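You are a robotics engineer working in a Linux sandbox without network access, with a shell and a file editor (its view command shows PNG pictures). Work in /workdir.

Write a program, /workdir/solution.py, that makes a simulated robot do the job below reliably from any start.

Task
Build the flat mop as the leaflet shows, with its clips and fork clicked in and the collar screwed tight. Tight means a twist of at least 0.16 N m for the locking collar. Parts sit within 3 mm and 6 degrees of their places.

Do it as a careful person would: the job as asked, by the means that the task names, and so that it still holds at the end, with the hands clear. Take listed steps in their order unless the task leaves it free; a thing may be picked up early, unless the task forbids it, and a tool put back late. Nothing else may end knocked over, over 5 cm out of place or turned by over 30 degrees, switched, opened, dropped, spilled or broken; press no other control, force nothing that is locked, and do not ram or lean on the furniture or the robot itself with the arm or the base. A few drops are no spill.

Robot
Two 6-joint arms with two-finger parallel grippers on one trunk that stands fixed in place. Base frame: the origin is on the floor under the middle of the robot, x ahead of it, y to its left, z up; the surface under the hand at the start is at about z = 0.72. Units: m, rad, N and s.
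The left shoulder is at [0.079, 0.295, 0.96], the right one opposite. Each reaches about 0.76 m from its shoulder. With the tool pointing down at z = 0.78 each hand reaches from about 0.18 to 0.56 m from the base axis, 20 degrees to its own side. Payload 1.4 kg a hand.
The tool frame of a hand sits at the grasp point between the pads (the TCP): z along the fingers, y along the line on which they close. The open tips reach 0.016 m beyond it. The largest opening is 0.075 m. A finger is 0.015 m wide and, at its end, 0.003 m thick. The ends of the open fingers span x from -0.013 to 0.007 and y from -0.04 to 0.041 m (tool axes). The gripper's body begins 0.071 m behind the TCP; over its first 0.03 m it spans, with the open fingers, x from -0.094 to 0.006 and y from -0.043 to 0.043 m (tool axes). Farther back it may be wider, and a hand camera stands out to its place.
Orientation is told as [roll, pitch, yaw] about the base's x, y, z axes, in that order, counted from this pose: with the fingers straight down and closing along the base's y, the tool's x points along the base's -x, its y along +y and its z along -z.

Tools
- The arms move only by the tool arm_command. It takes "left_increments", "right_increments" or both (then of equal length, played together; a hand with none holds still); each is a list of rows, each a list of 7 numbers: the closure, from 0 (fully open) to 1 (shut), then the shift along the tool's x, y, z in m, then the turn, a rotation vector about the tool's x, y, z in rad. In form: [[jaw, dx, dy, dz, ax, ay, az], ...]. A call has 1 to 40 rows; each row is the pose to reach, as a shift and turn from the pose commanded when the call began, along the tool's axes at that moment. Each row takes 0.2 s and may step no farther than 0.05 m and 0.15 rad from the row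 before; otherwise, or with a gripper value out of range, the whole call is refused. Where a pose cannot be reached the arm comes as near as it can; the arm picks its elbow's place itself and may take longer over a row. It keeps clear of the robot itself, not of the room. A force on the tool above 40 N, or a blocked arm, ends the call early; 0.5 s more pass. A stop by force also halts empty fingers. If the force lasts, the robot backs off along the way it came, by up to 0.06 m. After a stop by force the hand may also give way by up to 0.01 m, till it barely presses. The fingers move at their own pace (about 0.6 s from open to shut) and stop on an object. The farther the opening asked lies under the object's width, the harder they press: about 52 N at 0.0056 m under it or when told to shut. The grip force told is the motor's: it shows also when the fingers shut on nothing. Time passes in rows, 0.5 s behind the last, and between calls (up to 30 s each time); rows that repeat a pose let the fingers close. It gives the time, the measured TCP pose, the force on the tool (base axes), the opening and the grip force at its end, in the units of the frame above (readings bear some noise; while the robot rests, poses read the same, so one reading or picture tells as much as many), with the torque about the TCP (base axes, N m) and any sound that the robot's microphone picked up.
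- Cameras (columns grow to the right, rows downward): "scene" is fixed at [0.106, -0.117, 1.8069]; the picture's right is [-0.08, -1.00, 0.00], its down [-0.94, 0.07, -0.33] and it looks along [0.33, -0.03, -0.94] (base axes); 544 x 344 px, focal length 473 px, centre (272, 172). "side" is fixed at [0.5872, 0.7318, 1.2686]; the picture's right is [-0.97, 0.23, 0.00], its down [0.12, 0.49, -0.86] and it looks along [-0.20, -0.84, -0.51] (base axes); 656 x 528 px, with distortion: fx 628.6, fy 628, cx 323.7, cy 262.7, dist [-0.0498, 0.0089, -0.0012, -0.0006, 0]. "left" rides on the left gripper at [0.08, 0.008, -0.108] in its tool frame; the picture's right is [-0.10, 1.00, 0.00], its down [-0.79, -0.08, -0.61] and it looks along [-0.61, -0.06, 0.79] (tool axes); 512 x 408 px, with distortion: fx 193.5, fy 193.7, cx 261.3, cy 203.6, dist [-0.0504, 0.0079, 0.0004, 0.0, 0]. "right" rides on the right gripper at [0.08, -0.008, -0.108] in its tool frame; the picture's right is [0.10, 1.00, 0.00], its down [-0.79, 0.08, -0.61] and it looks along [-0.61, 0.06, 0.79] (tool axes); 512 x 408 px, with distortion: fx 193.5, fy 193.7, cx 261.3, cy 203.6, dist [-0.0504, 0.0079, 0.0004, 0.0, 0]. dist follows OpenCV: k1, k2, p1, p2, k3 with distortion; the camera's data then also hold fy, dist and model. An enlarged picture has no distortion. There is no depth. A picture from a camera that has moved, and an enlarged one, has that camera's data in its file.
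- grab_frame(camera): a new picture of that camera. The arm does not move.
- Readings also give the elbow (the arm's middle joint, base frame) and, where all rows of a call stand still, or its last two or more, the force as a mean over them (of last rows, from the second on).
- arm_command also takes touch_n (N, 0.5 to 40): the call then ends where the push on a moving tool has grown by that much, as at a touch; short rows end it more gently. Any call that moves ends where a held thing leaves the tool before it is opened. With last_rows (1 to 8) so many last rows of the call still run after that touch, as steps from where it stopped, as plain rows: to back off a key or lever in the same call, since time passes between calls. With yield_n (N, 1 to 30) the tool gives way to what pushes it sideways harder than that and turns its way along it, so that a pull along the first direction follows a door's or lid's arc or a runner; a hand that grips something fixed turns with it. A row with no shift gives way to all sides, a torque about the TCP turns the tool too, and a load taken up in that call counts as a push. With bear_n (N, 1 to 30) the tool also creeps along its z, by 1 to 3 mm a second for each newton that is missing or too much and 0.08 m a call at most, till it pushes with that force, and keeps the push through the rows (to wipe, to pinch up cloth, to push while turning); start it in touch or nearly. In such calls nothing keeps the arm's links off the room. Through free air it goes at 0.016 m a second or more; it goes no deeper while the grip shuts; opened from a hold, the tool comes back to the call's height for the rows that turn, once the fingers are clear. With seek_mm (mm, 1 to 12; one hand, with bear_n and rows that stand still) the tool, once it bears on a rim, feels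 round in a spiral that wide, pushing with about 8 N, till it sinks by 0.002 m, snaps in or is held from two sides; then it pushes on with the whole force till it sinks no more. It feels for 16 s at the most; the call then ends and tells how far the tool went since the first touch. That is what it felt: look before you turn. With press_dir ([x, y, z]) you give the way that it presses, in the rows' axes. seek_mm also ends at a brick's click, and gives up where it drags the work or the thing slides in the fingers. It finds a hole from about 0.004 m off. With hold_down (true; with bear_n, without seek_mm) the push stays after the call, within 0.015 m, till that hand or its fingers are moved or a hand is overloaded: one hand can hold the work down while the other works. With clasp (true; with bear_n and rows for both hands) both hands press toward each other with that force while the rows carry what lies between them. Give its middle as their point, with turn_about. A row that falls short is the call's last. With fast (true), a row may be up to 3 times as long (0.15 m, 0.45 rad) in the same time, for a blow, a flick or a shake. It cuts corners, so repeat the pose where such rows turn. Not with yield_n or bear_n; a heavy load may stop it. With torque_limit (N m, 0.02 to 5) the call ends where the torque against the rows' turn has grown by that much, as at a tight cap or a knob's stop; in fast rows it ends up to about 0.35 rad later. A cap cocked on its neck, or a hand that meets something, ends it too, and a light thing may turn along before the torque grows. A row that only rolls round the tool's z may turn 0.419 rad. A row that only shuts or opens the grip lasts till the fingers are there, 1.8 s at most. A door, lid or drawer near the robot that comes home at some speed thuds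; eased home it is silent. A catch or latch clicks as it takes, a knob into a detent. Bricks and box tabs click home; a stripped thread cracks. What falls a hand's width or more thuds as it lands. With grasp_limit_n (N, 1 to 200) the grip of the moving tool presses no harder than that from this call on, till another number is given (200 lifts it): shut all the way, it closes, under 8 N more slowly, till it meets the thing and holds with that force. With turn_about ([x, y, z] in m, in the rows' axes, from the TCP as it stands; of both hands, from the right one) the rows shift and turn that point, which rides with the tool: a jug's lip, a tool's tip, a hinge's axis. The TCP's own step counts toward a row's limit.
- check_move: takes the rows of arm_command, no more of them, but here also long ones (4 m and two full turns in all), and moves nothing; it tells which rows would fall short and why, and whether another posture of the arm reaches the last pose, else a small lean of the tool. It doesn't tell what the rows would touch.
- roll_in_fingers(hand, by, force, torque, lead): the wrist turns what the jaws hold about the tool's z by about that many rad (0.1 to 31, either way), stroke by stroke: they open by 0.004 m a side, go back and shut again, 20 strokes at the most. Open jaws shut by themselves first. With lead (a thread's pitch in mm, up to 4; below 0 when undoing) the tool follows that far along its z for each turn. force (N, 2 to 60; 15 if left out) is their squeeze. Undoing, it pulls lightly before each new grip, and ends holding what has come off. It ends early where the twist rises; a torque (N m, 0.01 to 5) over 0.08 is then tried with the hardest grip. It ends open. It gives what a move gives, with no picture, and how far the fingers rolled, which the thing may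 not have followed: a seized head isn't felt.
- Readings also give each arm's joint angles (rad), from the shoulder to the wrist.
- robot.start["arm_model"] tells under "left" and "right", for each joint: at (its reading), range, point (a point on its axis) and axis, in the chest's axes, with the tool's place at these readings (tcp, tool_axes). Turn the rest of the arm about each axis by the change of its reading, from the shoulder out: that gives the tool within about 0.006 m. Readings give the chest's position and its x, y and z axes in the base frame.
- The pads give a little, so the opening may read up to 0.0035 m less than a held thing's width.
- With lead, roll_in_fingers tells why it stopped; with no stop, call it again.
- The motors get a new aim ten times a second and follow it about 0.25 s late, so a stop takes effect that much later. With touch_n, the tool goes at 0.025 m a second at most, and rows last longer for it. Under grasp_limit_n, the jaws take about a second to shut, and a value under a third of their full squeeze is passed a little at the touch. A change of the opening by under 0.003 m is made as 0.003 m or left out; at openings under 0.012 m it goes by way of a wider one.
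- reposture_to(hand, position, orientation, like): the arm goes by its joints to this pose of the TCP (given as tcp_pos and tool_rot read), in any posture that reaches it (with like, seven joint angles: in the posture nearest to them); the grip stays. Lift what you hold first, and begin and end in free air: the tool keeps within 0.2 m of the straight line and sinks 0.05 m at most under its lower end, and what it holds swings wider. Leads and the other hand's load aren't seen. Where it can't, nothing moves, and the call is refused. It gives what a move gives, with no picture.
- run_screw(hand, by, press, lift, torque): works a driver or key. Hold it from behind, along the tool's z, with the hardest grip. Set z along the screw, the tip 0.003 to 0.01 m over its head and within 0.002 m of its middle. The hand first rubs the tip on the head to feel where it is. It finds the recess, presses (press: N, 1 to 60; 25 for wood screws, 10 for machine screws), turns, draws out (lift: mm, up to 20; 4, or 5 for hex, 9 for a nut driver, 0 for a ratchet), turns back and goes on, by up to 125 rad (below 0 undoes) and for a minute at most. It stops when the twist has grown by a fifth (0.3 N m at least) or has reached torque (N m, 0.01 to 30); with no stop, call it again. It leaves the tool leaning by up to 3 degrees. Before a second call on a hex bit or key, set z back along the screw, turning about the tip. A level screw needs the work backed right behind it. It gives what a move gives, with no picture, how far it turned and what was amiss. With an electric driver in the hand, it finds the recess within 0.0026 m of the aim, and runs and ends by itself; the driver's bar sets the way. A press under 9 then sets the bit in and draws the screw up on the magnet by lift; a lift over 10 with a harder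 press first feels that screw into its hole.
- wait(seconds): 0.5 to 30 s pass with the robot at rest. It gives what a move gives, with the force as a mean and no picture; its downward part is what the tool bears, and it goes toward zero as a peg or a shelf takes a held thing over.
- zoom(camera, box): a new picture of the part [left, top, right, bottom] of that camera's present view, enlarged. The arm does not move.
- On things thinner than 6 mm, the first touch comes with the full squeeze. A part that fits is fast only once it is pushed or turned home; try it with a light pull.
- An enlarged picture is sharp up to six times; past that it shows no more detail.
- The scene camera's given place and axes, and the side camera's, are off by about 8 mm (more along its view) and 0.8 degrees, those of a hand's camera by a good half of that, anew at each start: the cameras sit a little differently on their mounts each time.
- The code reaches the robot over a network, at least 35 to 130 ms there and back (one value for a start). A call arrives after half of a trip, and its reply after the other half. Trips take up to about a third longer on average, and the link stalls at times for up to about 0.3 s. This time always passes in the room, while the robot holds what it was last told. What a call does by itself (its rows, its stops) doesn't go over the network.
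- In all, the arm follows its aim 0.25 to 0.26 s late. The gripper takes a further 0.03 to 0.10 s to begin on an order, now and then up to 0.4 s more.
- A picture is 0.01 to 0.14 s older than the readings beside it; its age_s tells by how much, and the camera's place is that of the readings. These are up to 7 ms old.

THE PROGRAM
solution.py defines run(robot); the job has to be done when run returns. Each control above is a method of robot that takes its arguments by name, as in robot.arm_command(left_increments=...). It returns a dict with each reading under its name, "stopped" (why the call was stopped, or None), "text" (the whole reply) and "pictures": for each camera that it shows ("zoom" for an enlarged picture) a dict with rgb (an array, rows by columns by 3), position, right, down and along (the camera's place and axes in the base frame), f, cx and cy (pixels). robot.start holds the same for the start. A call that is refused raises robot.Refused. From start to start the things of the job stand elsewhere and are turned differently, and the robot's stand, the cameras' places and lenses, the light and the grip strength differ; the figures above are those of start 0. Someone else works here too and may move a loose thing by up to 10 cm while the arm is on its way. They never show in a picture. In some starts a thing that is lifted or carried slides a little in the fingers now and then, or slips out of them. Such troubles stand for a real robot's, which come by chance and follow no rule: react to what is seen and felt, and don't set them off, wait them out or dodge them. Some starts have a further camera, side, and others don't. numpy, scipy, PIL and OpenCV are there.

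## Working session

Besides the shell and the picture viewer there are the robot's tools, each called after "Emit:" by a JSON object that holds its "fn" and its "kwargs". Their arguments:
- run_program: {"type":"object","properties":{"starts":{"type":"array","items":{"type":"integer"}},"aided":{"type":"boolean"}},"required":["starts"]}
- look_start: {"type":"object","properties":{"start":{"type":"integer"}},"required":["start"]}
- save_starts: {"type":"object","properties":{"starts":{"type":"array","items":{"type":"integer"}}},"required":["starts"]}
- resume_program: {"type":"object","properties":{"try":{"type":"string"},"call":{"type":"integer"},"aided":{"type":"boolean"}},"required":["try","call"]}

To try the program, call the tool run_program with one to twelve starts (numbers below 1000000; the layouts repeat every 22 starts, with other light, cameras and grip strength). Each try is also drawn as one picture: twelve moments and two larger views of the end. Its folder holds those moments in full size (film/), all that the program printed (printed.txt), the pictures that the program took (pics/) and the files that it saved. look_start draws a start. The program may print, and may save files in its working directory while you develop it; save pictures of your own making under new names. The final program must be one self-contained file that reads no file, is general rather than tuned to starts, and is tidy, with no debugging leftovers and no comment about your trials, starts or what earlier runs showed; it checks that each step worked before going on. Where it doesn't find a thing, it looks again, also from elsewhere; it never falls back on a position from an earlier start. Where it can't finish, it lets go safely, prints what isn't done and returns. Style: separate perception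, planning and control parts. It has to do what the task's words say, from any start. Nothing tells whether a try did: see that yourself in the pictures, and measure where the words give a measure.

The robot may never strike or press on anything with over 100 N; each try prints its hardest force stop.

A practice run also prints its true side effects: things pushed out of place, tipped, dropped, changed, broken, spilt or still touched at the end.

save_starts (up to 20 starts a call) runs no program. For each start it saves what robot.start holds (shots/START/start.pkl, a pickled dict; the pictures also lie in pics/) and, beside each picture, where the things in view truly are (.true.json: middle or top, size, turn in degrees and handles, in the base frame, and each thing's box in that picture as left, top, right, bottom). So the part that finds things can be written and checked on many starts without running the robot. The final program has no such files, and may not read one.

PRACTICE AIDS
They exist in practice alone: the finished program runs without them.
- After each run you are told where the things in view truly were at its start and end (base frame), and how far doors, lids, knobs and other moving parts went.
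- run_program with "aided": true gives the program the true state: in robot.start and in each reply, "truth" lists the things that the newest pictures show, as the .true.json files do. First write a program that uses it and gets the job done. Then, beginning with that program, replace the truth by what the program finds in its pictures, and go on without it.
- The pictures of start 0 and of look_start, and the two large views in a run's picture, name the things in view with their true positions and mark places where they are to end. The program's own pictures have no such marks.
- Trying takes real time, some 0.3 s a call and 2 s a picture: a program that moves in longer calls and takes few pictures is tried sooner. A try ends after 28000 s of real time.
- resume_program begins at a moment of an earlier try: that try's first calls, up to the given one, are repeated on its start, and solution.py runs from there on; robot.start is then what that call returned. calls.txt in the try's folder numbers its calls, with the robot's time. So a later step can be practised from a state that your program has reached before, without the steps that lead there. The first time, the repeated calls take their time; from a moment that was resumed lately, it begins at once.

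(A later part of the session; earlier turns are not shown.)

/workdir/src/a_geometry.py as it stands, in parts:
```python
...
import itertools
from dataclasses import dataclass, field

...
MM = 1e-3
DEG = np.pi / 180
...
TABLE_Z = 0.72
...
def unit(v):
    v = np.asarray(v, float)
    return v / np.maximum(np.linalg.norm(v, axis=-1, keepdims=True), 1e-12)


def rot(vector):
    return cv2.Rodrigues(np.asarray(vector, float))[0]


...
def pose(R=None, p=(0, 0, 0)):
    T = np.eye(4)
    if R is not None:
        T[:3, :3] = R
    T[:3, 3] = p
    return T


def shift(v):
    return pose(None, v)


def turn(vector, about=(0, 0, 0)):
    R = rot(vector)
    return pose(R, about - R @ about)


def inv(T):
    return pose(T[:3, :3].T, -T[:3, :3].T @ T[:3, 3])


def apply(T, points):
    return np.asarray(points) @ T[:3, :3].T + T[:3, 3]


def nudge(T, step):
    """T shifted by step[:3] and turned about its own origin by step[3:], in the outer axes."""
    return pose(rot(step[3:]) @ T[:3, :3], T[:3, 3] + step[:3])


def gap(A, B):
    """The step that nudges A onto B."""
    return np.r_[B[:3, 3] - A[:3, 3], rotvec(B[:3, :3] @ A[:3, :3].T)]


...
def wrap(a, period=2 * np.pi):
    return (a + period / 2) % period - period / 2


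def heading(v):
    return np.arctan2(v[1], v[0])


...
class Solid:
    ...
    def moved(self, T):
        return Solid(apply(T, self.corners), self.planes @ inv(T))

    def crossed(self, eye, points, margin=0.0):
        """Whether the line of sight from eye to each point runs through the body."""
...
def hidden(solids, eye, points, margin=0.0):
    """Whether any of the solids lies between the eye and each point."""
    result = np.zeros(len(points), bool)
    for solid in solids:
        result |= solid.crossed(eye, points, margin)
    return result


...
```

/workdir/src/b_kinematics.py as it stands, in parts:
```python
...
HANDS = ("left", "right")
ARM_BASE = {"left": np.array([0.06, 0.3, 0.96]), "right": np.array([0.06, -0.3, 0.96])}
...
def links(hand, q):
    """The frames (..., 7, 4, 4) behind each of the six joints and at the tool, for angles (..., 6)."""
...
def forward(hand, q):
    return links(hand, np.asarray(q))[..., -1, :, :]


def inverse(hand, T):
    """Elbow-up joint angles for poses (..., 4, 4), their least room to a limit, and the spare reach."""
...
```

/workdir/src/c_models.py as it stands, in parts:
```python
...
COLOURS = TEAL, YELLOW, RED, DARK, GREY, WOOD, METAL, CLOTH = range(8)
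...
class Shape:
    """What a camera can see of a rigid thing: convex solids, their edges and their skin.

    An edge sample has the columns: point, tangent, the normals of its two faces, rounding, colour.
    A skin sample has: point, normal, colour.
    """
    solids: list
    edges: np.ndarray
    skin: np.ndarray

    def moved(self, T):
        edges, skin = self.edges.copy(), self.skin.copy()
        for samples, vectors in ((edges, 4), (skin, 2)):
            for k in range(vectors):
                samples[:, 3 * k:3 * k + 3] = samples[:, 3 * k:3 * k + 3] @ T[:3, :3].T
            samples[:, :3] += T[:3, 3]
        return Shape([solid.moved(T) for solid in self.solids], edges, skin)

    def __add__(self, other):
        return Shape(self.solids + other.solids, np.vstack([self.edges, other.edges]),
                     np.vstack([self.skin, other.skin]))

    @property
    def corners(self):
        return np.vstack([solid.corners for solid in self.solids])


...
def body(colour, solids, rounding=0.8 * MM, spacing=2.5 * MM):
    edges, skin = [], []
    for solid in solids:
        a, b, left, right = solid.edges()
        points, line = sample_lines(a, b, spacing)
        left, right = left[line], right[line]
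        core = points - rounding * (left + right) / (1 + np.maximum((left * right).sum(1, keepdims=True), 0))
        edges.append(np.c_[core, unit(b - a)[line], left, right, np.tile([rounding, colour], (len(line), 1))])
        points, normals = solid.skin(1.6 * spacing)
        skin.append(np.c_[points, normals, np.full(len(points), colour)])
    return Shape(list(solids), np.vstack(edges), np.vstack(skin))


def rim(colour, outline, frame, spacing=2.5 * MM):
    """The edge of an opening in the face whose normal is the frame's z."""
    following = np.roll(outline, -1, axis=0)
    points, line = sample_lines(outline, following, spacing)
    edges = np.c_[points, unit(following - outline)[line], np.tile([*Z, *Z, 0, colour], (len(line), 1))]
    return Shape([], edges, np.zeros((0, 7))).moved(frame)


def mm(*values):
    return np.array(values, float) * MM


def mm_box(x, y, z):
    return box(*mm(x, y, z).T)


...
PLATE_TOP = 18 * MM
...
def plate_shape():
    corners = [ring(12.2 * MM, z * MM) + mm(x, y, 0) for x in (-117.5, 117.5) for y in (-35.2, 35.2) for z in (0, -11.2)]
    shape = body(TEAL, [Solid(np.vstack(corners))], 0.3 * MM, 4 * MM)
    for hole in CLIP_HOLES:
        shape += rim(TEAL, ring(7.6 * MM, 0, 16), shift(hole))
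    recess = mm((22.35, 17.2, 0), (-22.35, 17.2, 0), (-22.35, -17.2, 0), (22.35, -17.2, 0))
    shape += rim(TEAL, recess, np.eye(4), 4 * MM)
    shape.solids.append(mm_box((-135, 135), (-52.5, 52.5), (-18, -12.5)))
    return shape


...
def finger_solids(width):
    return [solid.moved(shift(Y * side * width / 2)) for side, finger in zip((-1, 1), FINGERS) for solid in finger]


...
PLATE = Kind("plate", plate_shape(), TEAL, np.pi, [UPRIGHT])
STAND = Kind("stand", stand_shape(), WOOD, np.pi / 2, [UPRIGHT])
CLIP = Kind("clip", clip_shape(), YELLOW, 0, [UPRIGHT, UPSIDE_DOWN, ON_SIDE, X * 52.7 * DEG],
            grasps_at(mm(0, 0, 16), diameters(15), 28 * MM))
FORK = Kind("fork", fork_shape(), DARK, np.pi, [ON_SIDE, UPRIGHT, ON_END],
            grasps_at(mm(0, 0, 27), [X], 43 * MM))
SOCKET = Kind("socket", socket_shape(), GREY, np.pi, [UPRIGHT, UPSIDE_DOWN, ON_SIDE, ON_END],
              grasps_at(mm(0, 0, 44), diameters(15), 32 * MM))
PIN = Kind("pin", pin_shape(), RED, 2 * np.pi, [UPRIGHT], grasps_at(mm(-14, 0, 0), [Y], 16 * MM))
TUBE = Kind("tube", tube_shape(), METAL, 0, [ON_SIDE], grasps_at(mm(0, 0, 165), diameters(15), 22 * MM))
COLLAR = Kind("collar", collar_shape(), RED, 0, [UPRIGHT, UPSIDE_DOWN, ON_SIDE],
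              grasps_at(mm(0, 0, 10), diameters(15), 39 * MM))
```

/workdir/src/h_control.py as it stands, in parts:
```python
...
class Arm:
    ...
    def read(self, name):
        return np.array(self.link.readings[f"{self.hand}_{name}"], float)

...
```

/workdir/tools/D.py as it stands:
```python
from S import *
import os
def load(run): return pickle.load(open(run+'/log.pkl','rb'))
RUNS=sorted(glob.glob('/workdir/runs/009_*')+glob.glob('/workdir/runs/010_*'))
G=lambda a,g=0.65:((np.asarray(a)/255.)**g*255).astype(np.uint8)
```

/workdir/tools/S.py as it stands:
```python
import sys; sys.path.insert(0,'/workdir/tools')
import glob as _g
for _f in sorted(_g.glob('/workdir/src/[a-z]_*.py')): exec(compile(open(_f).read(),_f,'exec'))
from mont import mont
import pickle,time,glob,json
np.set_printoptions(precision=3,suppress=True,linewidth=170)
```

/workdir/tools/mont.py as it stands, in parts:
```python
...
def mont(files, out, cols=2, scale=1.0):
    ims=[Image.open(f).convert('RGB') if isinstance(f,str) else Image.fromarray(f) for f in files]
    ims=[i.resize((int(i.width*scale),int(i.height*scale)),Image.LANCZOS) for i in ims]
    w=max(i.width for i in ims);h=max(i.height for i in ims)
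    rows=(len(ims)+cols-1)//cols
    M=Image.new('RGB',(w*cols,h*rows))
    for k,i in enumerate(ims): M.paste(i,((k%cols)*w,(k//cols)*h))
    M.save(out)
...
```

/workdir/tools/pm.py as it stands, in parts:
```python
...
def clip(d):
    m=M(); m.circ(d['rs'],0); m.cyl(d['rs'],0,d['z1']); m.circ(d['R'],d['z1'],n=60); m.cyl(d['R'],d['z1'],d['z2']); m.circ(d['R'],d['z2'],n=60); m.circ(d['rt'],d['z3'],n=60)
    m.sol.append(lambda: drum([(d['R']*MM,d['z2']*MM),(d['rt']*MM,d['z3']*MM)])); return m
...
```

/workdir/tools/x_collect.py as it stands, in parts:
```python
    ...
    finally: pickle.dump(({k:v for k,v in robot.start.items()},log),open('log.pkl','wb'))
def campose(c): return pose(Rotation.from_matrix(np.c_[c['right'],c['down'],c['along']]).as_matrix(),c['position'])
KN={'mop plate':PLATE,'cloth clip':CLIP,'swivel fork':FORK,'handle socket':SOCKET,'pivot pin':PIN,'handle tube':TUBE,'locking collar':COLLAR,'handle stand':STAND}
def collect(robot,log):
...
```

View /workdir/view/a.png

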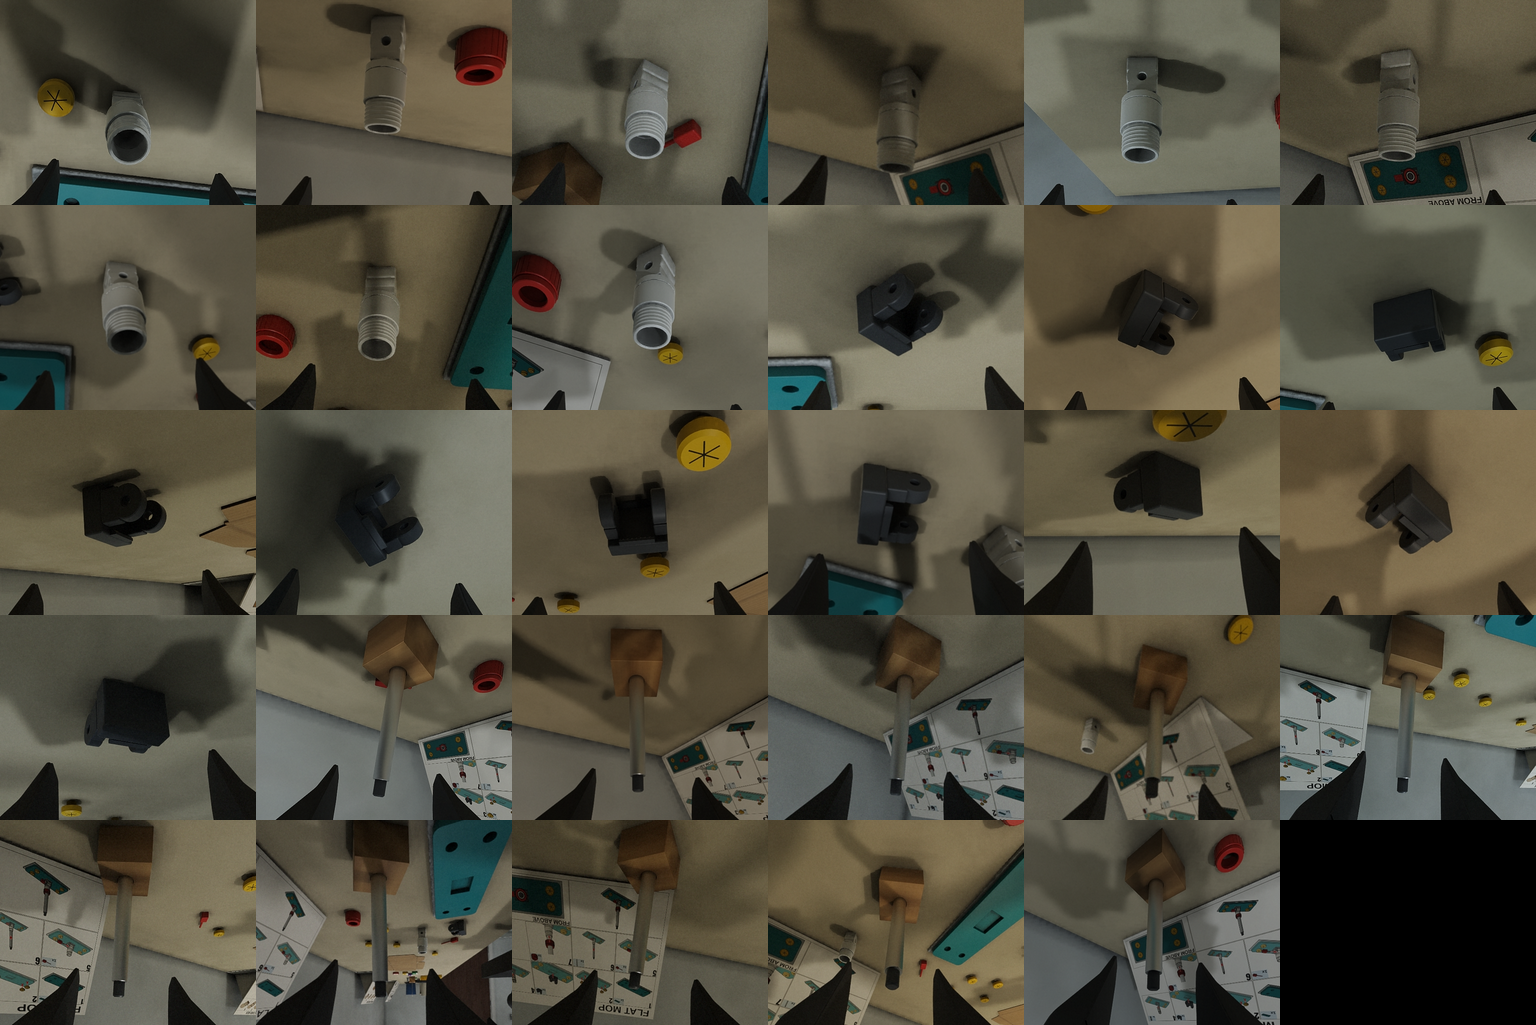

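```bash
cd /workdir; python - <<'E'
s=open('src/c_models.py').read()
s=s.replace('''    """What a camera can see of a rigid thing: convex solids, their edges and their skin.
''','''    """What a camera can see of a rigid thing: convex solids with their colours, their edges and their skin.
''')
s=s.replace('''    solids: list
    edges''','''    solids: list
    colours: list
    edges''')
s=s.replace("return Shape([solid.moved(T) for solid in self.solids], edges, skin)","return Shape([solid.moved(T) for solid in self.solids], self.colours, edges, skin)")
s=s.replace('''Shape(self.solids + other.solids, np.vstack([self.edges, other.edges]),
                     np.vstack([self.skin, other.skin]))''','''Shape(self.solids + other.solids, self.colours + other.colours,
                     np.vstack([self.edges, other.edges]), np.vstack([self.skin, other.skin]))''')
s=s.replace("return Shape(list(solids), np.vstack(edges), np.vstack(skin))","return Shape(list(solids), [colour] * len(solids), np.vstack(edges), np.vstack(skin))")
s=s.replace("return Shape([], edges, np.zeros((0, 7))).moved(frame)","return Shape([], [], edges, np.zeros((0, 7))).moved(frame)")
s=s.replace('''    shape.solids.append(mm_box((-135, 135), (-52.5, 52.5), (-18, -12.5)))
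    return shape''','''    cloth = mm_box((-135, 135), (-52.5, 52.5), (-18, -12.5))
    return shape + Shape([cloth], [CLOTH], shape.edges[:0], shape.skin[:0])''')
open('src/c_models.py','w').write(s)
E
cat > src/d_perception.py <<'E'
# =============================================================================
# Perception: fitting shapes to pictures
# =============================================================================

CLEAR_COLOURS = (TEAL, YELLOW, RED, WOOD)


def ramp(x, low, high):
    return np.clip((x - low) / (high - low), 0, 1)


def sample(image, uv):
    """The image's values at pixel places (..., 2)."""
    flat = uv.reshape(-1, 2).astype(np.float32)
    grid = np.resize(flat, (-(-max(len(flat), 1) // 1024), 1024, 2))
    values = cv2.remap(image, grid, None, cv2.INTER_LINEAR, borderMode=cv2.BORDER_REPLICATE)
    return values.reshape((-1,) + image.shape[2:])[:len(flat)].reshape(uv.shape[:-1] + image.shape[2:])


def thinned(count, most):
    return np.unique(np.linspace(0, count - 1, min(count, most)).astype(int))


def chroma(rgb):
    """Logarithms of red and of blue against green."""
    logs = np.log(rgb + 2.0)
    return logs[..., 0] - logs[..., 1], logs[..., 2] - logs[..., 1]


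class View:
    """An undistorted picture with its camera's pose, the table's chroma in it and the solids that block it."""

    def __init__(self, rgb, camera, f, centre, table_chroma, blockers=()):
        self.image = cv2.GaussianBlur(rgb.astype(np.float32), (0, 0), 0.8)
        self.camera, self.f, self.centre = camera, f, np.asarray(centre, float)
        self.table_chroma, self.blockers = table_chroma, list(blockers)

    @property
    def eye(self):
        return self.camera[:3, 3]

    def project(self, points):
        local = (points - self.eye) @ self.camera[:3, :3]
        return self.centre + self.f * local[..., :2] / np.maximum(local[..., 2:], 1e-3)

    def shows(self, uv, border=3):
        return ((uv > border) & (uv < np.array(self.image.shape[1::-1]) - 1 - border)).all(axis=-1)

    def scale(self, point):
        """Pixels for each metre at that point."""
        return self.f / max((point - self.eye) @ self.camera[:3, 2], 0.02)

    @cached_property
    def tints(self):
        """Red and blue against the table's, and the brightness against the picture's, as logarithms."""
        smooth = cv2.GaussianBlur(self.image, (0, 0), 0.9)
        red, blue = chroma(smooth)
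        light = np.log(smooth.mean(axis=2) + 2)
        return red - self.table_chroma[0], blue - self.table_chroma[1], light - np.percentile(light[::8, ::8], 70)

    @cached_property
    def likeness(self):
        """For each colour, how much each pixel looks like it, from 0 to 1."""
        red, blue, light = self.tints
        teal, scarlet = ramp(-red, 0.25, 0.5), ramp(red, 0.42, 0.65) * ramp(blue, -0.45, -0.25)
        yellow = ramp(-blue - red, 0.3, 0.55) * (1 - scarlet)
        plain = (1 - teal) * (1 - ramp(red, 0.15, 0.35))
        maps = {TEAL: teal, YELLOW: yellow, RED: scarlet,
                DARK: plain * ramp(blue - red, 0.05, 0.2) * ramp(-light, 0.25, 0.6),
                GREY: plain * ramp(blue - red, 0.0, 0.13) * ramp(light, -1.1, -0.6),
                WOOD: ramp(red - blue, 0.22, 0.4) * ramp(red, 0.08, 0.17) * (1 - scarlet) * (1 - yellow),
                METAL: plain * ramp(blue - red, -0.2, -0.05), CLOTH: plain}
        return [maps[colour].astype(np.float32) for colour in COLOURS]

    def like(self, colours, uv):
        """The likeness at pixel places (n, ..., 2) to each one's own colour (n)."""
        result = np.zeros(uv.shape[:-1], np.float32)
        for colour in np.unique(colours):
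            result[colours == colour] = sample(self.likeness[colour], uv[colours == colour])
        return result

    @cached_property
    def edge_field(self):
        """Thin edges as vectors of their doubled angle, longer where they are clearer."""
        relative = self.image / (self.image.mean(axis=2, keepdims=True) + 15)
        dx, dy = (cv2.Sobel(self.image, cv2.CV_32F, *order, scale=1 / 4) for order in ((1, 0), (0, 1)))
        doubled = np.dstack([(dx * dx - dy * dy).sum(axis=2), 2 * (dx * dy).sum(axis=2)])
        power = np.linalg.norm(doubled, axis=2) + 1e-6
        strength = np.sqrt(power) / (self.image.mean(axis=2) + 25)
        ridge = strength > 0.85 * cv2.dilate(strength, np.ones((3, 3)))
        return doubled * (ridge * ramp(strength, 0.04, 0.16) / power)[..., None]


@dataclass
class Edges:
    """The edge samples of a shape that one view shows, in the shape's frame and in the picture."""
    points: np.ndarray
    uv: np.ndarray
    across: np.ndarray
    colour: np.ndarray
    outline: np.ndarray
    weight: np.ndarray
    outside: np.ndarray


def visible_edges(shape, T, view, blockers=(), most=400):
    eye = apply(inv(T), view.eye)
    ray = unit(eye - shape.edges[:, :3])
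    a, b = (shape.edges[:, 6:9] * ray).sum(axis=1), (shape.edges[:, 9:12] * ray).sum(axis=1)
    flat = (shape.edges[:, 6:9] * shape.edges[:, 9:12]).sum(axis=1)
    contour, opening = a * b < 0, flat > 0.9999
    crease = (np.minimum(a, b) > 0.17) & (opening | (flat < 0.85))
    keep = np.flatnonzero((contour | crease) & (np.abs((shape.edges[:, 3:6] * ray).sum(axis=1)) < 0.96))
    keep = keep[view.shows(view.project(apply(T, shape.edges[keep, :3])))]
    keep = keep[thinned(len(keep), most)]
    core, tangent, left, right, rest = np.split(shape.edges[keep], [3, 6, 9, 12], axis=1)
    a, b, contour, opening, flat = a[keep, None], b[keep, None], contour[keep], opening[keep], flat[keep, None]
    normal = unit(np.where(contour[:, None], left * np.abs(b) + right * np.abs(a), left + right))
    points, colour = core + rest[:, :1] * normal, rest[:, 1].astype(int)
    sharp = core + rest[:, :1] * (left + right) / (1 + np.maximum(flat, 0))
    world = apply(T, points)
    seen = ~hidden(shape.solids, eye, sharp + 0.1 * MM * normal, -0.03 * MM)
    seen &= ~hidden([*view.blockers, *blockers], view.eye, world + unit(view.eye - world) * 2.5 * MM, 1 * MM)
    seen &= (colour != DARK) | ~hidden(view.blockers, view.eye, 3 * world - 2 * view.eye, 1 * MM)
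    outside = points + 2 * MM * normal
    outline = contour.copy()
    for solid, its_colour in zip(shape.solids, shape.colours):
        outline &= (colour != its_colour) | ~solid.crossed(eye, 3 * (points + 1 * MM * normal) - 2 * eye)
    uv = view.project(world)
    along = unit(view.project(apply(T, points + 0.1 * MM * tangent)) - uv)
    across = np.c_[-along[:, 1], along[:, 0]]
    across *= np.where(((view.project(apply(T, outside)) - uv) * across).sum(axis=1) < 0, -1, 1)[:, None]
    weight = np.where(outline | opening, 1.0, 0.35)
    return Edges(*(column[seen] for column in (points, uv, across, colour, outline, weight, outside)))


def visible_skin(shape, T, view, blockers=(), most=120):
    """Points of the skin that the view shows, in the shape's frame, and their colours."""
    eye = apply(inv(T), view.eye)
    facing = (unit(eye - shape.skin[:, :3]) * shape.skin[:, 3:6]).sum(axis=1)
    skin = shape.skin[facing > 0.15 + 0.7 * (np.arange(len(facing)) * 0.618 % 1)]
    skin = skin[view.shows(view.project(apply(T, skin[:, :3])))]
    skin = skin[thinned(len(skin), most)]
    seen = ~hidden(shape.solids, eye, skin[:, :3] + 0.2 * MM * skin[:, 3:6])
    seen &= ~hidden([*view.blockers, *blockers], view.eye, apply(T, skin[:, :3]), 0.5 * MM)
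    return skin[seen, :3], skin[seen, 6].astype(int)


def trace(view, edges, reach):
    """For each sample, the likeliest picture edge within reach pixels across it: its place and clearness."""
    reach = int(np.clip(np.ceil(reach), 2, 40))
    steps = np.arange(-reach - 3, reach + 4)
    lines = edges.uv[:, None] + steps[:, None] * edges.across[:, None]
    along = np.c_[edges.across[:, 1], -edges.across[:, 0]][:, None]
    profile = sum(sample(view.image, lines + side * along) for side in (-2.6, -1.3, 0, 1.3, 2.6)) / 5
    slope = np.linalg.norm(profile[:, 2:] - profile[:, :-2], axis=2)[:, 1:-1]
    before, here, after = slope[:, :-2], slope[:, 1:-1], slope[:, 2:]
    contrast = here / (profile[:, 3:-3].mean(axis=2) + 25)
    like = view.like(edges.colour, lines)
    inner, outer = like[:, :-6], like[:, 6:]
    doubt = np.where(np.isin(edges.colour, CLEAR_COLOURS), 0.08, 0.45)[:, None]
    fitting = doubt + (1 - doubt) * inner * np.where(edges.outline[:, None], 1 - 0.9 * outer, outer)
    merit = ((here >= before) & (here > after)) * contrast / (contrast + 0.15) * fitting
    best = (merit * np.exp(-(steps[3:-3] / reach) ** 2)).argmax(axis=1)
    before, here, after, contrast, fitting, merit = (
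        column[np.arange(len(best)), best] for column in (before, here, after, contrast, fitting, merit))
    offset = steps[3:-3][best] + np.clip((before - after) / (2 * np.minimum(before - 2 * here + after, -1e-6)), -0.5, 0.5)
    clearness = (merit > 0) * ramp(contrast, 0.03, 0.11) * ramp(fitting, 0, 0.45)
    return edges.uv + offset[:, None] * edges.across, clearness


def belief(shifts, turns, axes=np.eye(3)):
    """The information on a pose that is known within these spreads along and about the given axes."""
    both = np.kron(np.eye(2), axes)
    return both @ np.diag(1 / np.r_[np.broadcast_to(shifts, 3), np.broadcast_to(turns, 3)] ** 2) @ both.T


@dataclass
class Fit:
    """A shape's pose from pictures; the pictures' own information on it and how well they bear it out."""
    pose: np.ndarray
    information: np.ndarray
    support: float
    colour: float
    count: int

    @property
    def score(self):
        return self.support * (0.4 + 0.6 * self.colour) * min(1.0, self.count / 25)


def fit_edges(shape, T, views, prior, reach=3 * MM, blockers=(), expected=None):
    """Moves the shape from T onto the views' edges; the prior holds it near the expected pose."""
    expected = T if expected is None else expected
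    middle = shape.corners.mean(axis=0)
    reaches = [reach, reach]
    while reaches[-1] > 0.9 * MM:
        reaches.append(reaches[-1] * 0.6)
    for reach in reaches + reaches[-1:]:
        found = []
        for view in views:
            edges = visible_edges(shape, T, view, blockers)
            if len(edges.points):
                scale = view.scale(apply(T, middle))
                found.append((view, edges, scale, *trace(view, edges, reach * scale)))
        for _ in range(3):
            information, pull, agreed, total, count = np.zeros((6, 6)), np.zeros(6), 0.0, 1e-9, 0
            for view, edges, scale, targets, clearness in found:
                world = apply(T, edges.points)
                local = (world - view.eye) @ view.camera[:3, :3]
                miss = ((targets - view.project(world)) * edges.across).sum(axis=1)
                slope = np.c_[edges.across, -(edges.across * local[:, :2]).sum(axis=1) / local[:, 2]]
                slope = slope * view.f / local[:, 2:] @ view.camera[:3, :3].T
                jacobian = np.c_[slope, np.cross(world - T[:3, 3], slope)]
                spread = np.hypot(0.35, 0.25 * reach * scale)
                weight = edges.weight * clearness / (1 + (miss / (2 * spread)) ** 2) ** 2 / (3 * spread**2)
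                information += jacobian.T @ (jacobian * weight[:, None])
                pull += jacobian.T @ (weight * miss)
                agreed += edges.weight @ (clearness * (np.abs(miss) < np.hypot(0.9, 0.5 * MM * scale)))
                total, count = total + edges.weight.sum(), count + len(miss)
            T = nudge(T, np.linalg.solve(information + prior, pull + prior @ gap(T, expected)))
    likes = [np.zeros(1)]
    for view in views:
        points, colours = visible_skin(shape, T, view, blockers)
        likes.append(view.like(colours, view.project(apply(T, points))))
    return Fit(T, information, agreed / total, float(np.concatenate(likes).mean()), count)


def match(shape, poses, offsets, view, grain, blockers=(), keep=3):
    """The few poses, each shifted by one of the offsets, that look most like the view, for a grid of that grain."""
    blur = max(0.55 * grain * view.scale(apply(poses[0], shape.corners.mean(axis=0))), 0.7)
    edge_field = cv2.GaussianBlur(view.edge_field, (0, 0), blur) * max(1.0, 1.3 * blur)
    ranked = []
    for T in poses:
        edges = visible_edges(shape, T, view, blockers, most=140)
        skin, colours = visible_skin(shape, T, view, blockers, most=50)
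        if len(edges.points) < 12 or not len(skin) or not edges.outline.any():
            continue
        doubled = np.c_[edges.across[:, 0] ** 2 - edges.across[:, 1] ** 2, 2 * edges.across.prod(axis=1)]
        beside = (edges.points + (edges.outside - edges.points) * grain / (2 * MM))[edges.outline][::2]
        on_edges, inside, outside = (view.project(apply(T, points)[:, None] + offsets)
                                     for points in (edges.points, skin, beside))
        lines = np.minimum((sample(edge_field, on_edges) * doubled[:, None]).sum(axis=2), 1)
        merit = (edges.weight @ (lines * view.shows(on_edges, 0)) / edges.weight.sum()
                 + (view.like(colours, inside) * view.shows(inside, 0)).mean(axis=0)
                 - 0.7 * view.like(edges.colour[edges.outline][::2], outside).mean(axis=0))
        ranked += [(merit[k], shift(offsets[k]) @ T) for k in np.argsort(-merit)[:6]]
    best = []
    for _, T in sorted(ranked, key=lambda item: -item[0]):
        steps = [gap(T, other) for other in best]
        if all(np.linalg.norm(step[:3]) > 2.5 * grain or np.linalg.norm(step[3:]) > 0.4 for step in steps):
            best.append(T)
            if len(best) == keep:
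                break
    return best


def disc(radius, grain, u=X, v=Y):
    """Offsets on a grid in the plane of u and v."""
    steps = np.arange(-int(radius / grain), int(radius / grain) + 1) * grain
    a, b = (column.ravel() for column in np.meshgrid(steps, steps))
    return (np.outer(a, u) + np.outer(b, v))[np.hypot(a, b) <= radius]


def rest_poses(kind, place, rests=None):
    """Ways in which a part may lie with its middle over a place, turned in small steps."""
    poses = []
    for rest in kind.rests[:rests]:
        period = kind.period if abs(rest[2, 2]) > 0.99 else 2 * np.pi
        poses += [shift((*place[:2], 0)) @ turn(Z * a) @ rest for a in np.arange(0, max(period, 0.01), 12 * DEG)]
    return poses


def find_near(kind, poses, view, radius, doubt=1.0, blockers=()):
    """The best fit of a part on the table within the radius of these poses; doubt widens the camera's errors."""
    grain = max(kind.radius / 12, 2 * MM)
    prior = belief((0.02, 0.02, 1.5 * MM * doubt), (0.4 * DEG * doubt, 0.4 * DEG * doubt, 0.3))
    starts = match(kind.shape, poses, disc(radius, grain), view, grain, blockers)
    fits = [fit_edges(kind.shape, T, [view], prior, 1.6 * grain, blockers) for T in starts]
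    return max(fits, key=lambda fit: fit.score, default=Fit(poses[0], np.zeros((6, 6)), 0.0, 0.0, 0))
E
sed -i 's/^from dataclasses import dataclass, field/from dataclasses import dataclass, field\nfrom functools import cached_property/' src/a_geometry.py
sed -i '/relative = self.image/d' src/d_perception.py
cat >> tools/D.py <<'E'
KN={'mop plate':PLATE,'cloth clip':CLIP,'swivel fork':FORK,'handle socket':SOCKET,'pivot pin':PIN,'handle tube':TUBE,'locking collar':COLLAR,'handle stand':STAND}
BY={k.name:k for k in KN.values()}
def campose(c): return pose(Rotation.from_matrix(np.c_[c['right'],c['down'],c['along']]).as_matrix(),c['position'])
def tpose(t):
    k=KN[t['name']]; R=rot(Z*t['yaw']*DEG)@(rot(X*np.pi/2) if t['tilt']>45 else np.eye(3)); return pose(R,t['centre']-R@k.middle)
def things(log): return [(KN[t['name']],tpose(t)) for l in log if l['tag']=='things' for t in l['things'] if t['name'] in KN]
def tchroma(log,cam):
    c=[l for l in log if l['tag']=='wide' and l['cam']==cam][0]['pic']; v=View(c['rgb'],campose(c),c['f'],(c['cx']-.5,c['cy']-.5),(0,0))
    uv=v.project(disc(0.2,0.01)+[0.45,-0.1,0.72]); uv=uv[v.shows(uv)]; a,b=chroma(sample(v.image,uv)); return np.median(a),np.median(b)
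def mkview(log,l,cam=None):
    c=l['pic']; h=l['cam']; bl=[s.moved(l['read'][h]) for s in finger_solids(l['width'][h])] if h in HANDS else []
    v=View(c['rgb'],campose(c),c['f'],(c['cx']-.5,c['cy']-.5),tchroma(log,h),bl); v.rgb=c['rgb']
    if cam is not None:
        D=cam@inv(v.camera); v.camera=cam; v.blockers=[s.moved(D) for s in v.blockers]
    return v
def overlay(v,shape,T,txt='',blockers=(),im=None,g=0.65):
    im=G(np.clip(v.image,0,255),g).copy() if im is None else im; e=visible_edges(shape,T,v,blockers)
    for p,w in zip(e.uv,e.weight): cv2.circle(im,(int(round(p[0])),int(round(p[1]))),1,(0,255,0) if w==1 else (255,0,255),-1)
    cv2.putText(im,txt,(4,24),0,0.8,(255,255,0),2); return im
E
cd tools; cat > /tmp/t1.py <<'E'
from D import *
ims=[];out={}
for r in RUNS:
    st,log=load(r); P=[T for k,T in things(log) if k is PLATE][0]; o=[]
    for i,l in enumerate(log):
        if l['tag']=='plate':
            v=mkview(log,l); t=time.time(); f=find_near(PLATE,[turn(Z*a,P[:3,3])@P for a in(-.1,0,.1)],v,0.05,10); t=time.time()-t
            o.append('%.2f'%f.score); out[r,i]=f
            if f.score<0.6: ims.append(overlay(v,PLATE.shape,f.pose,'%s %.2f %.2f'%(r[-2:],f.support,f.colour)))
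    print(r[-7:],*o,'%.2fs'%t)
pickle.dump({k:(f.pose,f.information,f.score) for k,f in out.items()},open('/tmp/plates.pkl','wb'))
if ims: mont(ims[:15],'/workdir/view/a.png',5,0.6)
E
PYTHONPATH=. python /tmp/t1.py
```

```text
Traceback (most recent call last):
  File "/tmp/t1.py", line 1, in <module>
    from D import *
  File "/workdir/tools/D.py", line 1, in <module>
    from S import *
  File "/workdir/tools/S.py", line 3, in <module>
    for _f in sorted(_g.glob('/workdir/src/[a-z]_*.py')): exec(compile(open(_f).read(),_f,'exec'))
                                                          ~~~~^^^^^^^^^^^^^^^^^^^^^^^^^^^^^^^^^^^^
  File "/workdir/src/a_geometry.py", line 10, in <module>
    import cv2
ModuleNotFoundError: No module named 'cv2'
```

```bash
cd /workdir; cat > tools/py <<'E'
#!/bin/bash
OMP_NUM_THREADS=1 OPENBLAS_NUM_THREADS=1 PYTHONPATH=$PYTHONPATH:/workdir/tools exec python "$@"
E
chmod +x tools/py; tools/py /tmp/t1.py
```

```text
_start1 0.99 0.96 0.98 0.98 0.97 0.81 0.97 0.89 0.89 0.82 0.12s
_start3 0.98 0.98 0.97 0.98 0.98 0.97 0.84 0.93 0.85 0.97 0.12s
start11 0.96 0.96 0.95 0.95 0.97 0.83 0.89 0.83 0.88 0.90 0.12s
start14 0.92 0.98 0.82 0.85 0.92 0.92 0.85 0.86 0.79 0.83 0.13s
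start15 0.98 0.98 0.96 0.97 0.98 0.98 0.93 0.98 0.92 0.92 0.13s
start17 0.98 0.96 0.94 0.98 0.95 0.98 0.87 0.98 0.84 0.96 0.12s
start18 0.91 0.94 0.91 0.93 0.98 0.89 0.96 0.88 0.97 0.95 0.13s
_start2 0.98 0.98 0.97 0.94 0.95 0.98 0.89 0.88 0.87 0.95 0.08s
_start5 0.96 0.98 0.95 0.98 0.99 0.76 0.97 0.99 0.91 0.89 0.08s
_start9 0.94 0.93 0.88 0.99 0.98 0.10s
```

```bash
cd /workdir; cat > /tmp/t2.py <<'E'
from D import *
from scipy.optimize import least_squares
pl=pickle.load(open('/tmp/plates.pkl','rb'))
def grav(h,q):
    F=links(h,q); m=[(1,Z*0.13,1.5),(2,Z*0.12,1.0),(3,Z*0.04,0.5),(4,0*Z,0.4),(6,mm(-40,0,-90),0.7)]; t=np.zeros(6)
    for j,ax in enumerate((Z,Y,Y,Y,X,Z)):
        for k,o,w in m:
            if k>=j: t[j]+=np.cross(apply(F[k],o)-F[j,:3,3],-9.8*w*Z)@(F[j,:3,:3]@ax)
    return t
def model(h,read,x):
    q=inverse(h,read)[0]; T=forward(h,q+x[:6]+np.r_[0,x[17:21],0]*grav(h,q))
    return shift(x[6:9])@turn(np.r_[x[9:11],0],ARM_BASE[h])@T@nudge(np.eye(4),x[11:17])
for name,sg in (('base',[1e-9]*4),('grav',[0.003,0.003,0.01,0.01])):
  S=np.r_[.02,.02,.02,.05,.03,.03,[.006]*3,[.01]*2,[.004]*3,[.01]*3,sg]; R=[];XS=[];LOO=[]
  for r in RUNS:
    st,log=load(r); P=[T for k,T in things(log) if k is PLATE][0]
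    for h in HANDS:
        obs=[(l['read'][h],inv(l['read'][h])@pl[r,i][0]) for i,l in enumerate(log) if l['tag']=='plate' and l['cam']==h]
        if not obs: continue
        def res(x,obs):
            PP=nudge(P,np.r_[x[21:23]*.0004,0,0,0,x[23]*.006])
            return np.concatenate([x]+[gap(model(h,a,x[:21]*S)@b,PP)/np.r_[[.001]*3,[.003]*3] for a,b in obs])
        x=least_squares(res,np.zeros(24),args=(obs,)).x; XS.append(x[:21]*S); R+=list(res(x,obs)[24:].reshape(-1,6))
        for k in range(len(obs)):
            x=least_squares(res,x,args=(obs[:k]+obs[k+1:],),max_nfev=3).x; LOO.append(res(x,obs[k:k+1])[24:])
  print(name,'rms',np.sqrt((np.array(R)**2).mean(0)),'loo',np.sqrt((np.array(LOO)**2).mean(0))); XS=np.array(XS)*1000; print(XS.mean(0).round(1)); print(XS.std(0).round(1))
E
tools/py /tmp/t2.py
```

```text
base rms [0.595 0.621 0.547 0.717 0.938 0.717] loo [1.408 1.459 1.063 1.513 1.899 1.048]
[-3.5  6.3  6.1 -7.  -6.9  5.1 -0.8 -0.7  0.8  3.3 -8.1 -0.3 -0.7 -0.2 -1.2  2.   0.8 -0.   0.  -0.   0. ]
[ 7.8  7.2  5.4 34.  18.6 38.5  6.6  2.   2.   4.5  6.2  4.   2.3  3.1  4.9  6.3  4.3  0.   0.   0.   0. ]
grav rms [0.584 0.595 0.513 0.678 0.883 0.703] loo [1.415 1.526 0.94  1.531 1.995 1.042]
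[-3.5  0.9  5.  -6.2 -6.6  5.  -0.4 -0.9  0.3  2.9 -7.8 -0.2 -0.6 -0.2 -1.2  2.   0.7  0.4  0.4  2.  -1.5]
[ 7.8  6.9  5.1 33.9 18.3 38.4  6.1  1.9  2.   3.9  5.8  4.   2.4  3.1  5.1  6.2  4.3  0.6  0.7  2.6  4. ]
```

```bash
cd /workdir; cat > src/e_calibration.py <<'E'
# =============================================================================
# Perception: where the hands truly are
# =============================================================================

class Calibration:
    """A Kalman filter on the arms' errors, fed with the plate as seen from the hands.

    For each arm it holds six joint offsets, the shift and lean of its base and the error of its flange;
    the last three entries are the plate's x, y and heading.
    """
    ARM_SPREAD = np.r_[0.012, 0.012, 0.012, 0.045, 0.025, 0.045, [5 * MM] * 3, [0.008] * 2, [4 * MM] * 3, [0.007] * 3]
    SIGHT_SPREAD = np.r_[[0.9 * MM] * 3, [0.0035] * 3]

    def __init__(self):
        self.state = np.zeros(2 * len(self.ARM_SPREAD) + 3)
        self.spread = np.diag(np.r_[self.ARM_SPREAD, self.ARM_SPREAD, 1, 1, 1] ** 2)

    def tool(self, hand, reading, state=None):
        """The tool's true pose at a reading."""
        errors = (self.state if state is None else state)[:-3].reshape(2, -1)[HANDS.index(hand)]
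        base = shift(errors[6:9]) @ turn(np.r_[errors[9:11], 0], ARM_BASE[hand])
        return base @ forward(hand, inverse(hand, reading)[0] + errors[:6]) @ nudge(np.eye(4), errors[11:])

    def reading(self, hand, tool):
        """The reading at which the tool truly has this pose."""
        reading = tool
        for _ in range(4):
            reading = nudge(reading, gap(self.tool(hand, reading), tool))
        return reading

    def plate(self, state=None):
        x, y, yaw = (self.state if state is None else state)[-3:]
        return pose(rot(Z * yaw), (x, y, TABLE_Z + PLATE_TOP))

    def loosen_plate(self, spread, T=None):
        """Lets the plate have moved by about that far, to the pose T if one is given."""
        self.spread[-3:, -3:] += np.diag([spread, spread, spread / 0.1]) ** 2
        if T is not None:
            self.state[-3:] = T[0, 3], T[1, 3], heading(T[:3, 0])

    def update(self, hand, reading, fit):
        """Takes in a fit of the plate that was made with the present state."""
        in_tool = inv(self.tool(hand, reading)) @ fit.pose
        noise = np.linalg.inv(fit.information + belief(0.05, 0.3)) * 4 + np.diag(self.SIGHT_SPREAD**2)

        def miss(state):
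            return gap(self.plate(state), self.tool(hand, reading, state) @ in_tool)

        state = self.state
        for _ in range(2):
            now = miss(state)
            slope = np.array([miss(state + 1e-5 * e) - now for e in np.eye(len(state))]).T / 1e-5
            gain = self.spread @ slope.T @ np.linalg.inv(slope @ self.spread @ slope.T + noise)
            state = self.state - gain @ (now + slope @ (self.state - state))
        self.state, self.spread = state, self.spread - gain @ slope @ self.spread
E
cat >> tools/D.py <<'E'
def calibrated(r,log):
    pl=pickle.load(open('/tmp/plates.pkl','rb')); c=Calibration(); P=[T for k,T in things(log) if k is PLATE][0]; c.state[-3:]=P[0,3],P[1,3],heading(P[:3,0]); c.spread[-3:,-3:]=np.diag([4e-4,4e-4,.006])**2
    for i,l in enumerate(log):
        if l['tag']=='plate':
            h=l['cam']; rd=l['read'][h]; c.update(h,rd,Fit(c.tool(h,rd)@inv(rd)@pl[r,i][0],pl[r,i][1],1,1,99))
    return c
def calview(log,l,c):
    h=l['cam']; return mkview(log,l,c.tool(h,l['read'][h])@inv(l['read'][h])@campose(l['pic'])) if h in HANDS else mkview(log,l)
E
cat > /tmp/t3.py <<'E'
from D import *
ims=[];R={};rng=np.random.default_rng(0);out={}
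for r in RUNS:
    st,log=load(r); c=calibrated(r,log); th=things(log)
    for i,l in enumerate(log):
        if l['tag'] in('clip','fork','socket','pin','collar','stand'):
            k=BY[l['tag']]; T=min([T for kk,T in th if kk is k],key=lambda T:np.linalg.norm(apply(T,k.middle)-l['target'])); v=calview(log,l,c)
            if r.endswith('start9') and l['cam']=='left': continue
            bl=[s.moved(TT) for kk,TT in th if TT is not T for s in kk.shape.solids]
            t=time.time(); f=find_near(k,rest_poses(k,l['target']+rng.normal(size=3)*.004,1),v,0.016,2,bl); t=time.time()-t
            e=(apply(f.pose,k.middle)-l['target'])*1000; dy=wrap(heading(f.pose[:3,0])-heading(T[:3,0]),k.period if k is not FORK and k.period else 2*np.pi)/DEG*(k.period>0)
            R.setdefault(k.name,[]).append([*e,dy,f.support,f.colour,t]); out[r,i]=f.pose
            if f.score<0.55 or np.linalg.norm(e)>6 or abs(dy)>5: ims.append(overlay(v,k.shape,f.pose,'%s %.2f %.2f e%.0f y%.0f'%(r[-2:],f.support,f.colour,np.linalg.norm(e),dy),bl))
for k,v in R.items(): v=np.array(v); print(k,len(v),'med',np.median(v,0).round(2),'mad',np.median(abs(v-np.median(v,0)),0).round(2),'min',v[:,4:6].min(0))
pickle.dump(out,open('/tmp/fits.pkl','wb'))
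print(len(ims)); mont(ims[:20],'/workdir/view/a.png',5,0.6)
E
tools/py /tmp/t3.py
```

```text
clip 39 med [ 1.54  0.96 -1.55  0.    0.9   0.97  0.05] mad [2.24 2.42 1.17 0.   0.05 0.01 0.  ] min [0.594 0.892]
fork 18 med [ 0.88  1.81  0.18 -0.11  0.89  0.78  0.28] mad [1.22 1.72 0.96 0.32 0.02 0.13 0.01] min [0.816 0.248]
socket 18 med [-0.32 -1.44  0.05  0.45  0.88  0.75  0.2 ] mad [2.09 2.1  1.04 1.11 0.05 0.13 0.  ] min [0.727 0.384]
pin 20 med [   2.02   -1.26   -2.26 -178.84    0.92    0.91    0.24] mad [2.45 2.13 1.4  0.95 0.04 0.02 0.01] min [0.805 0.855]
collar 19 med [-1.75 -2.59  3.18  0.    0.93  0.95  0.06] mad [1.59 1.91 1.15 0.   0.03 0.03 0.  ] min [0.768 0.63 ]
stand 16 med [-0.7  -1.82  0.86  0.12  0.94  0.93  0.14] mad [0.75 1.24 0.63 0.15 0.05 0.02 0.01] min [0.806 0.876]
60
```

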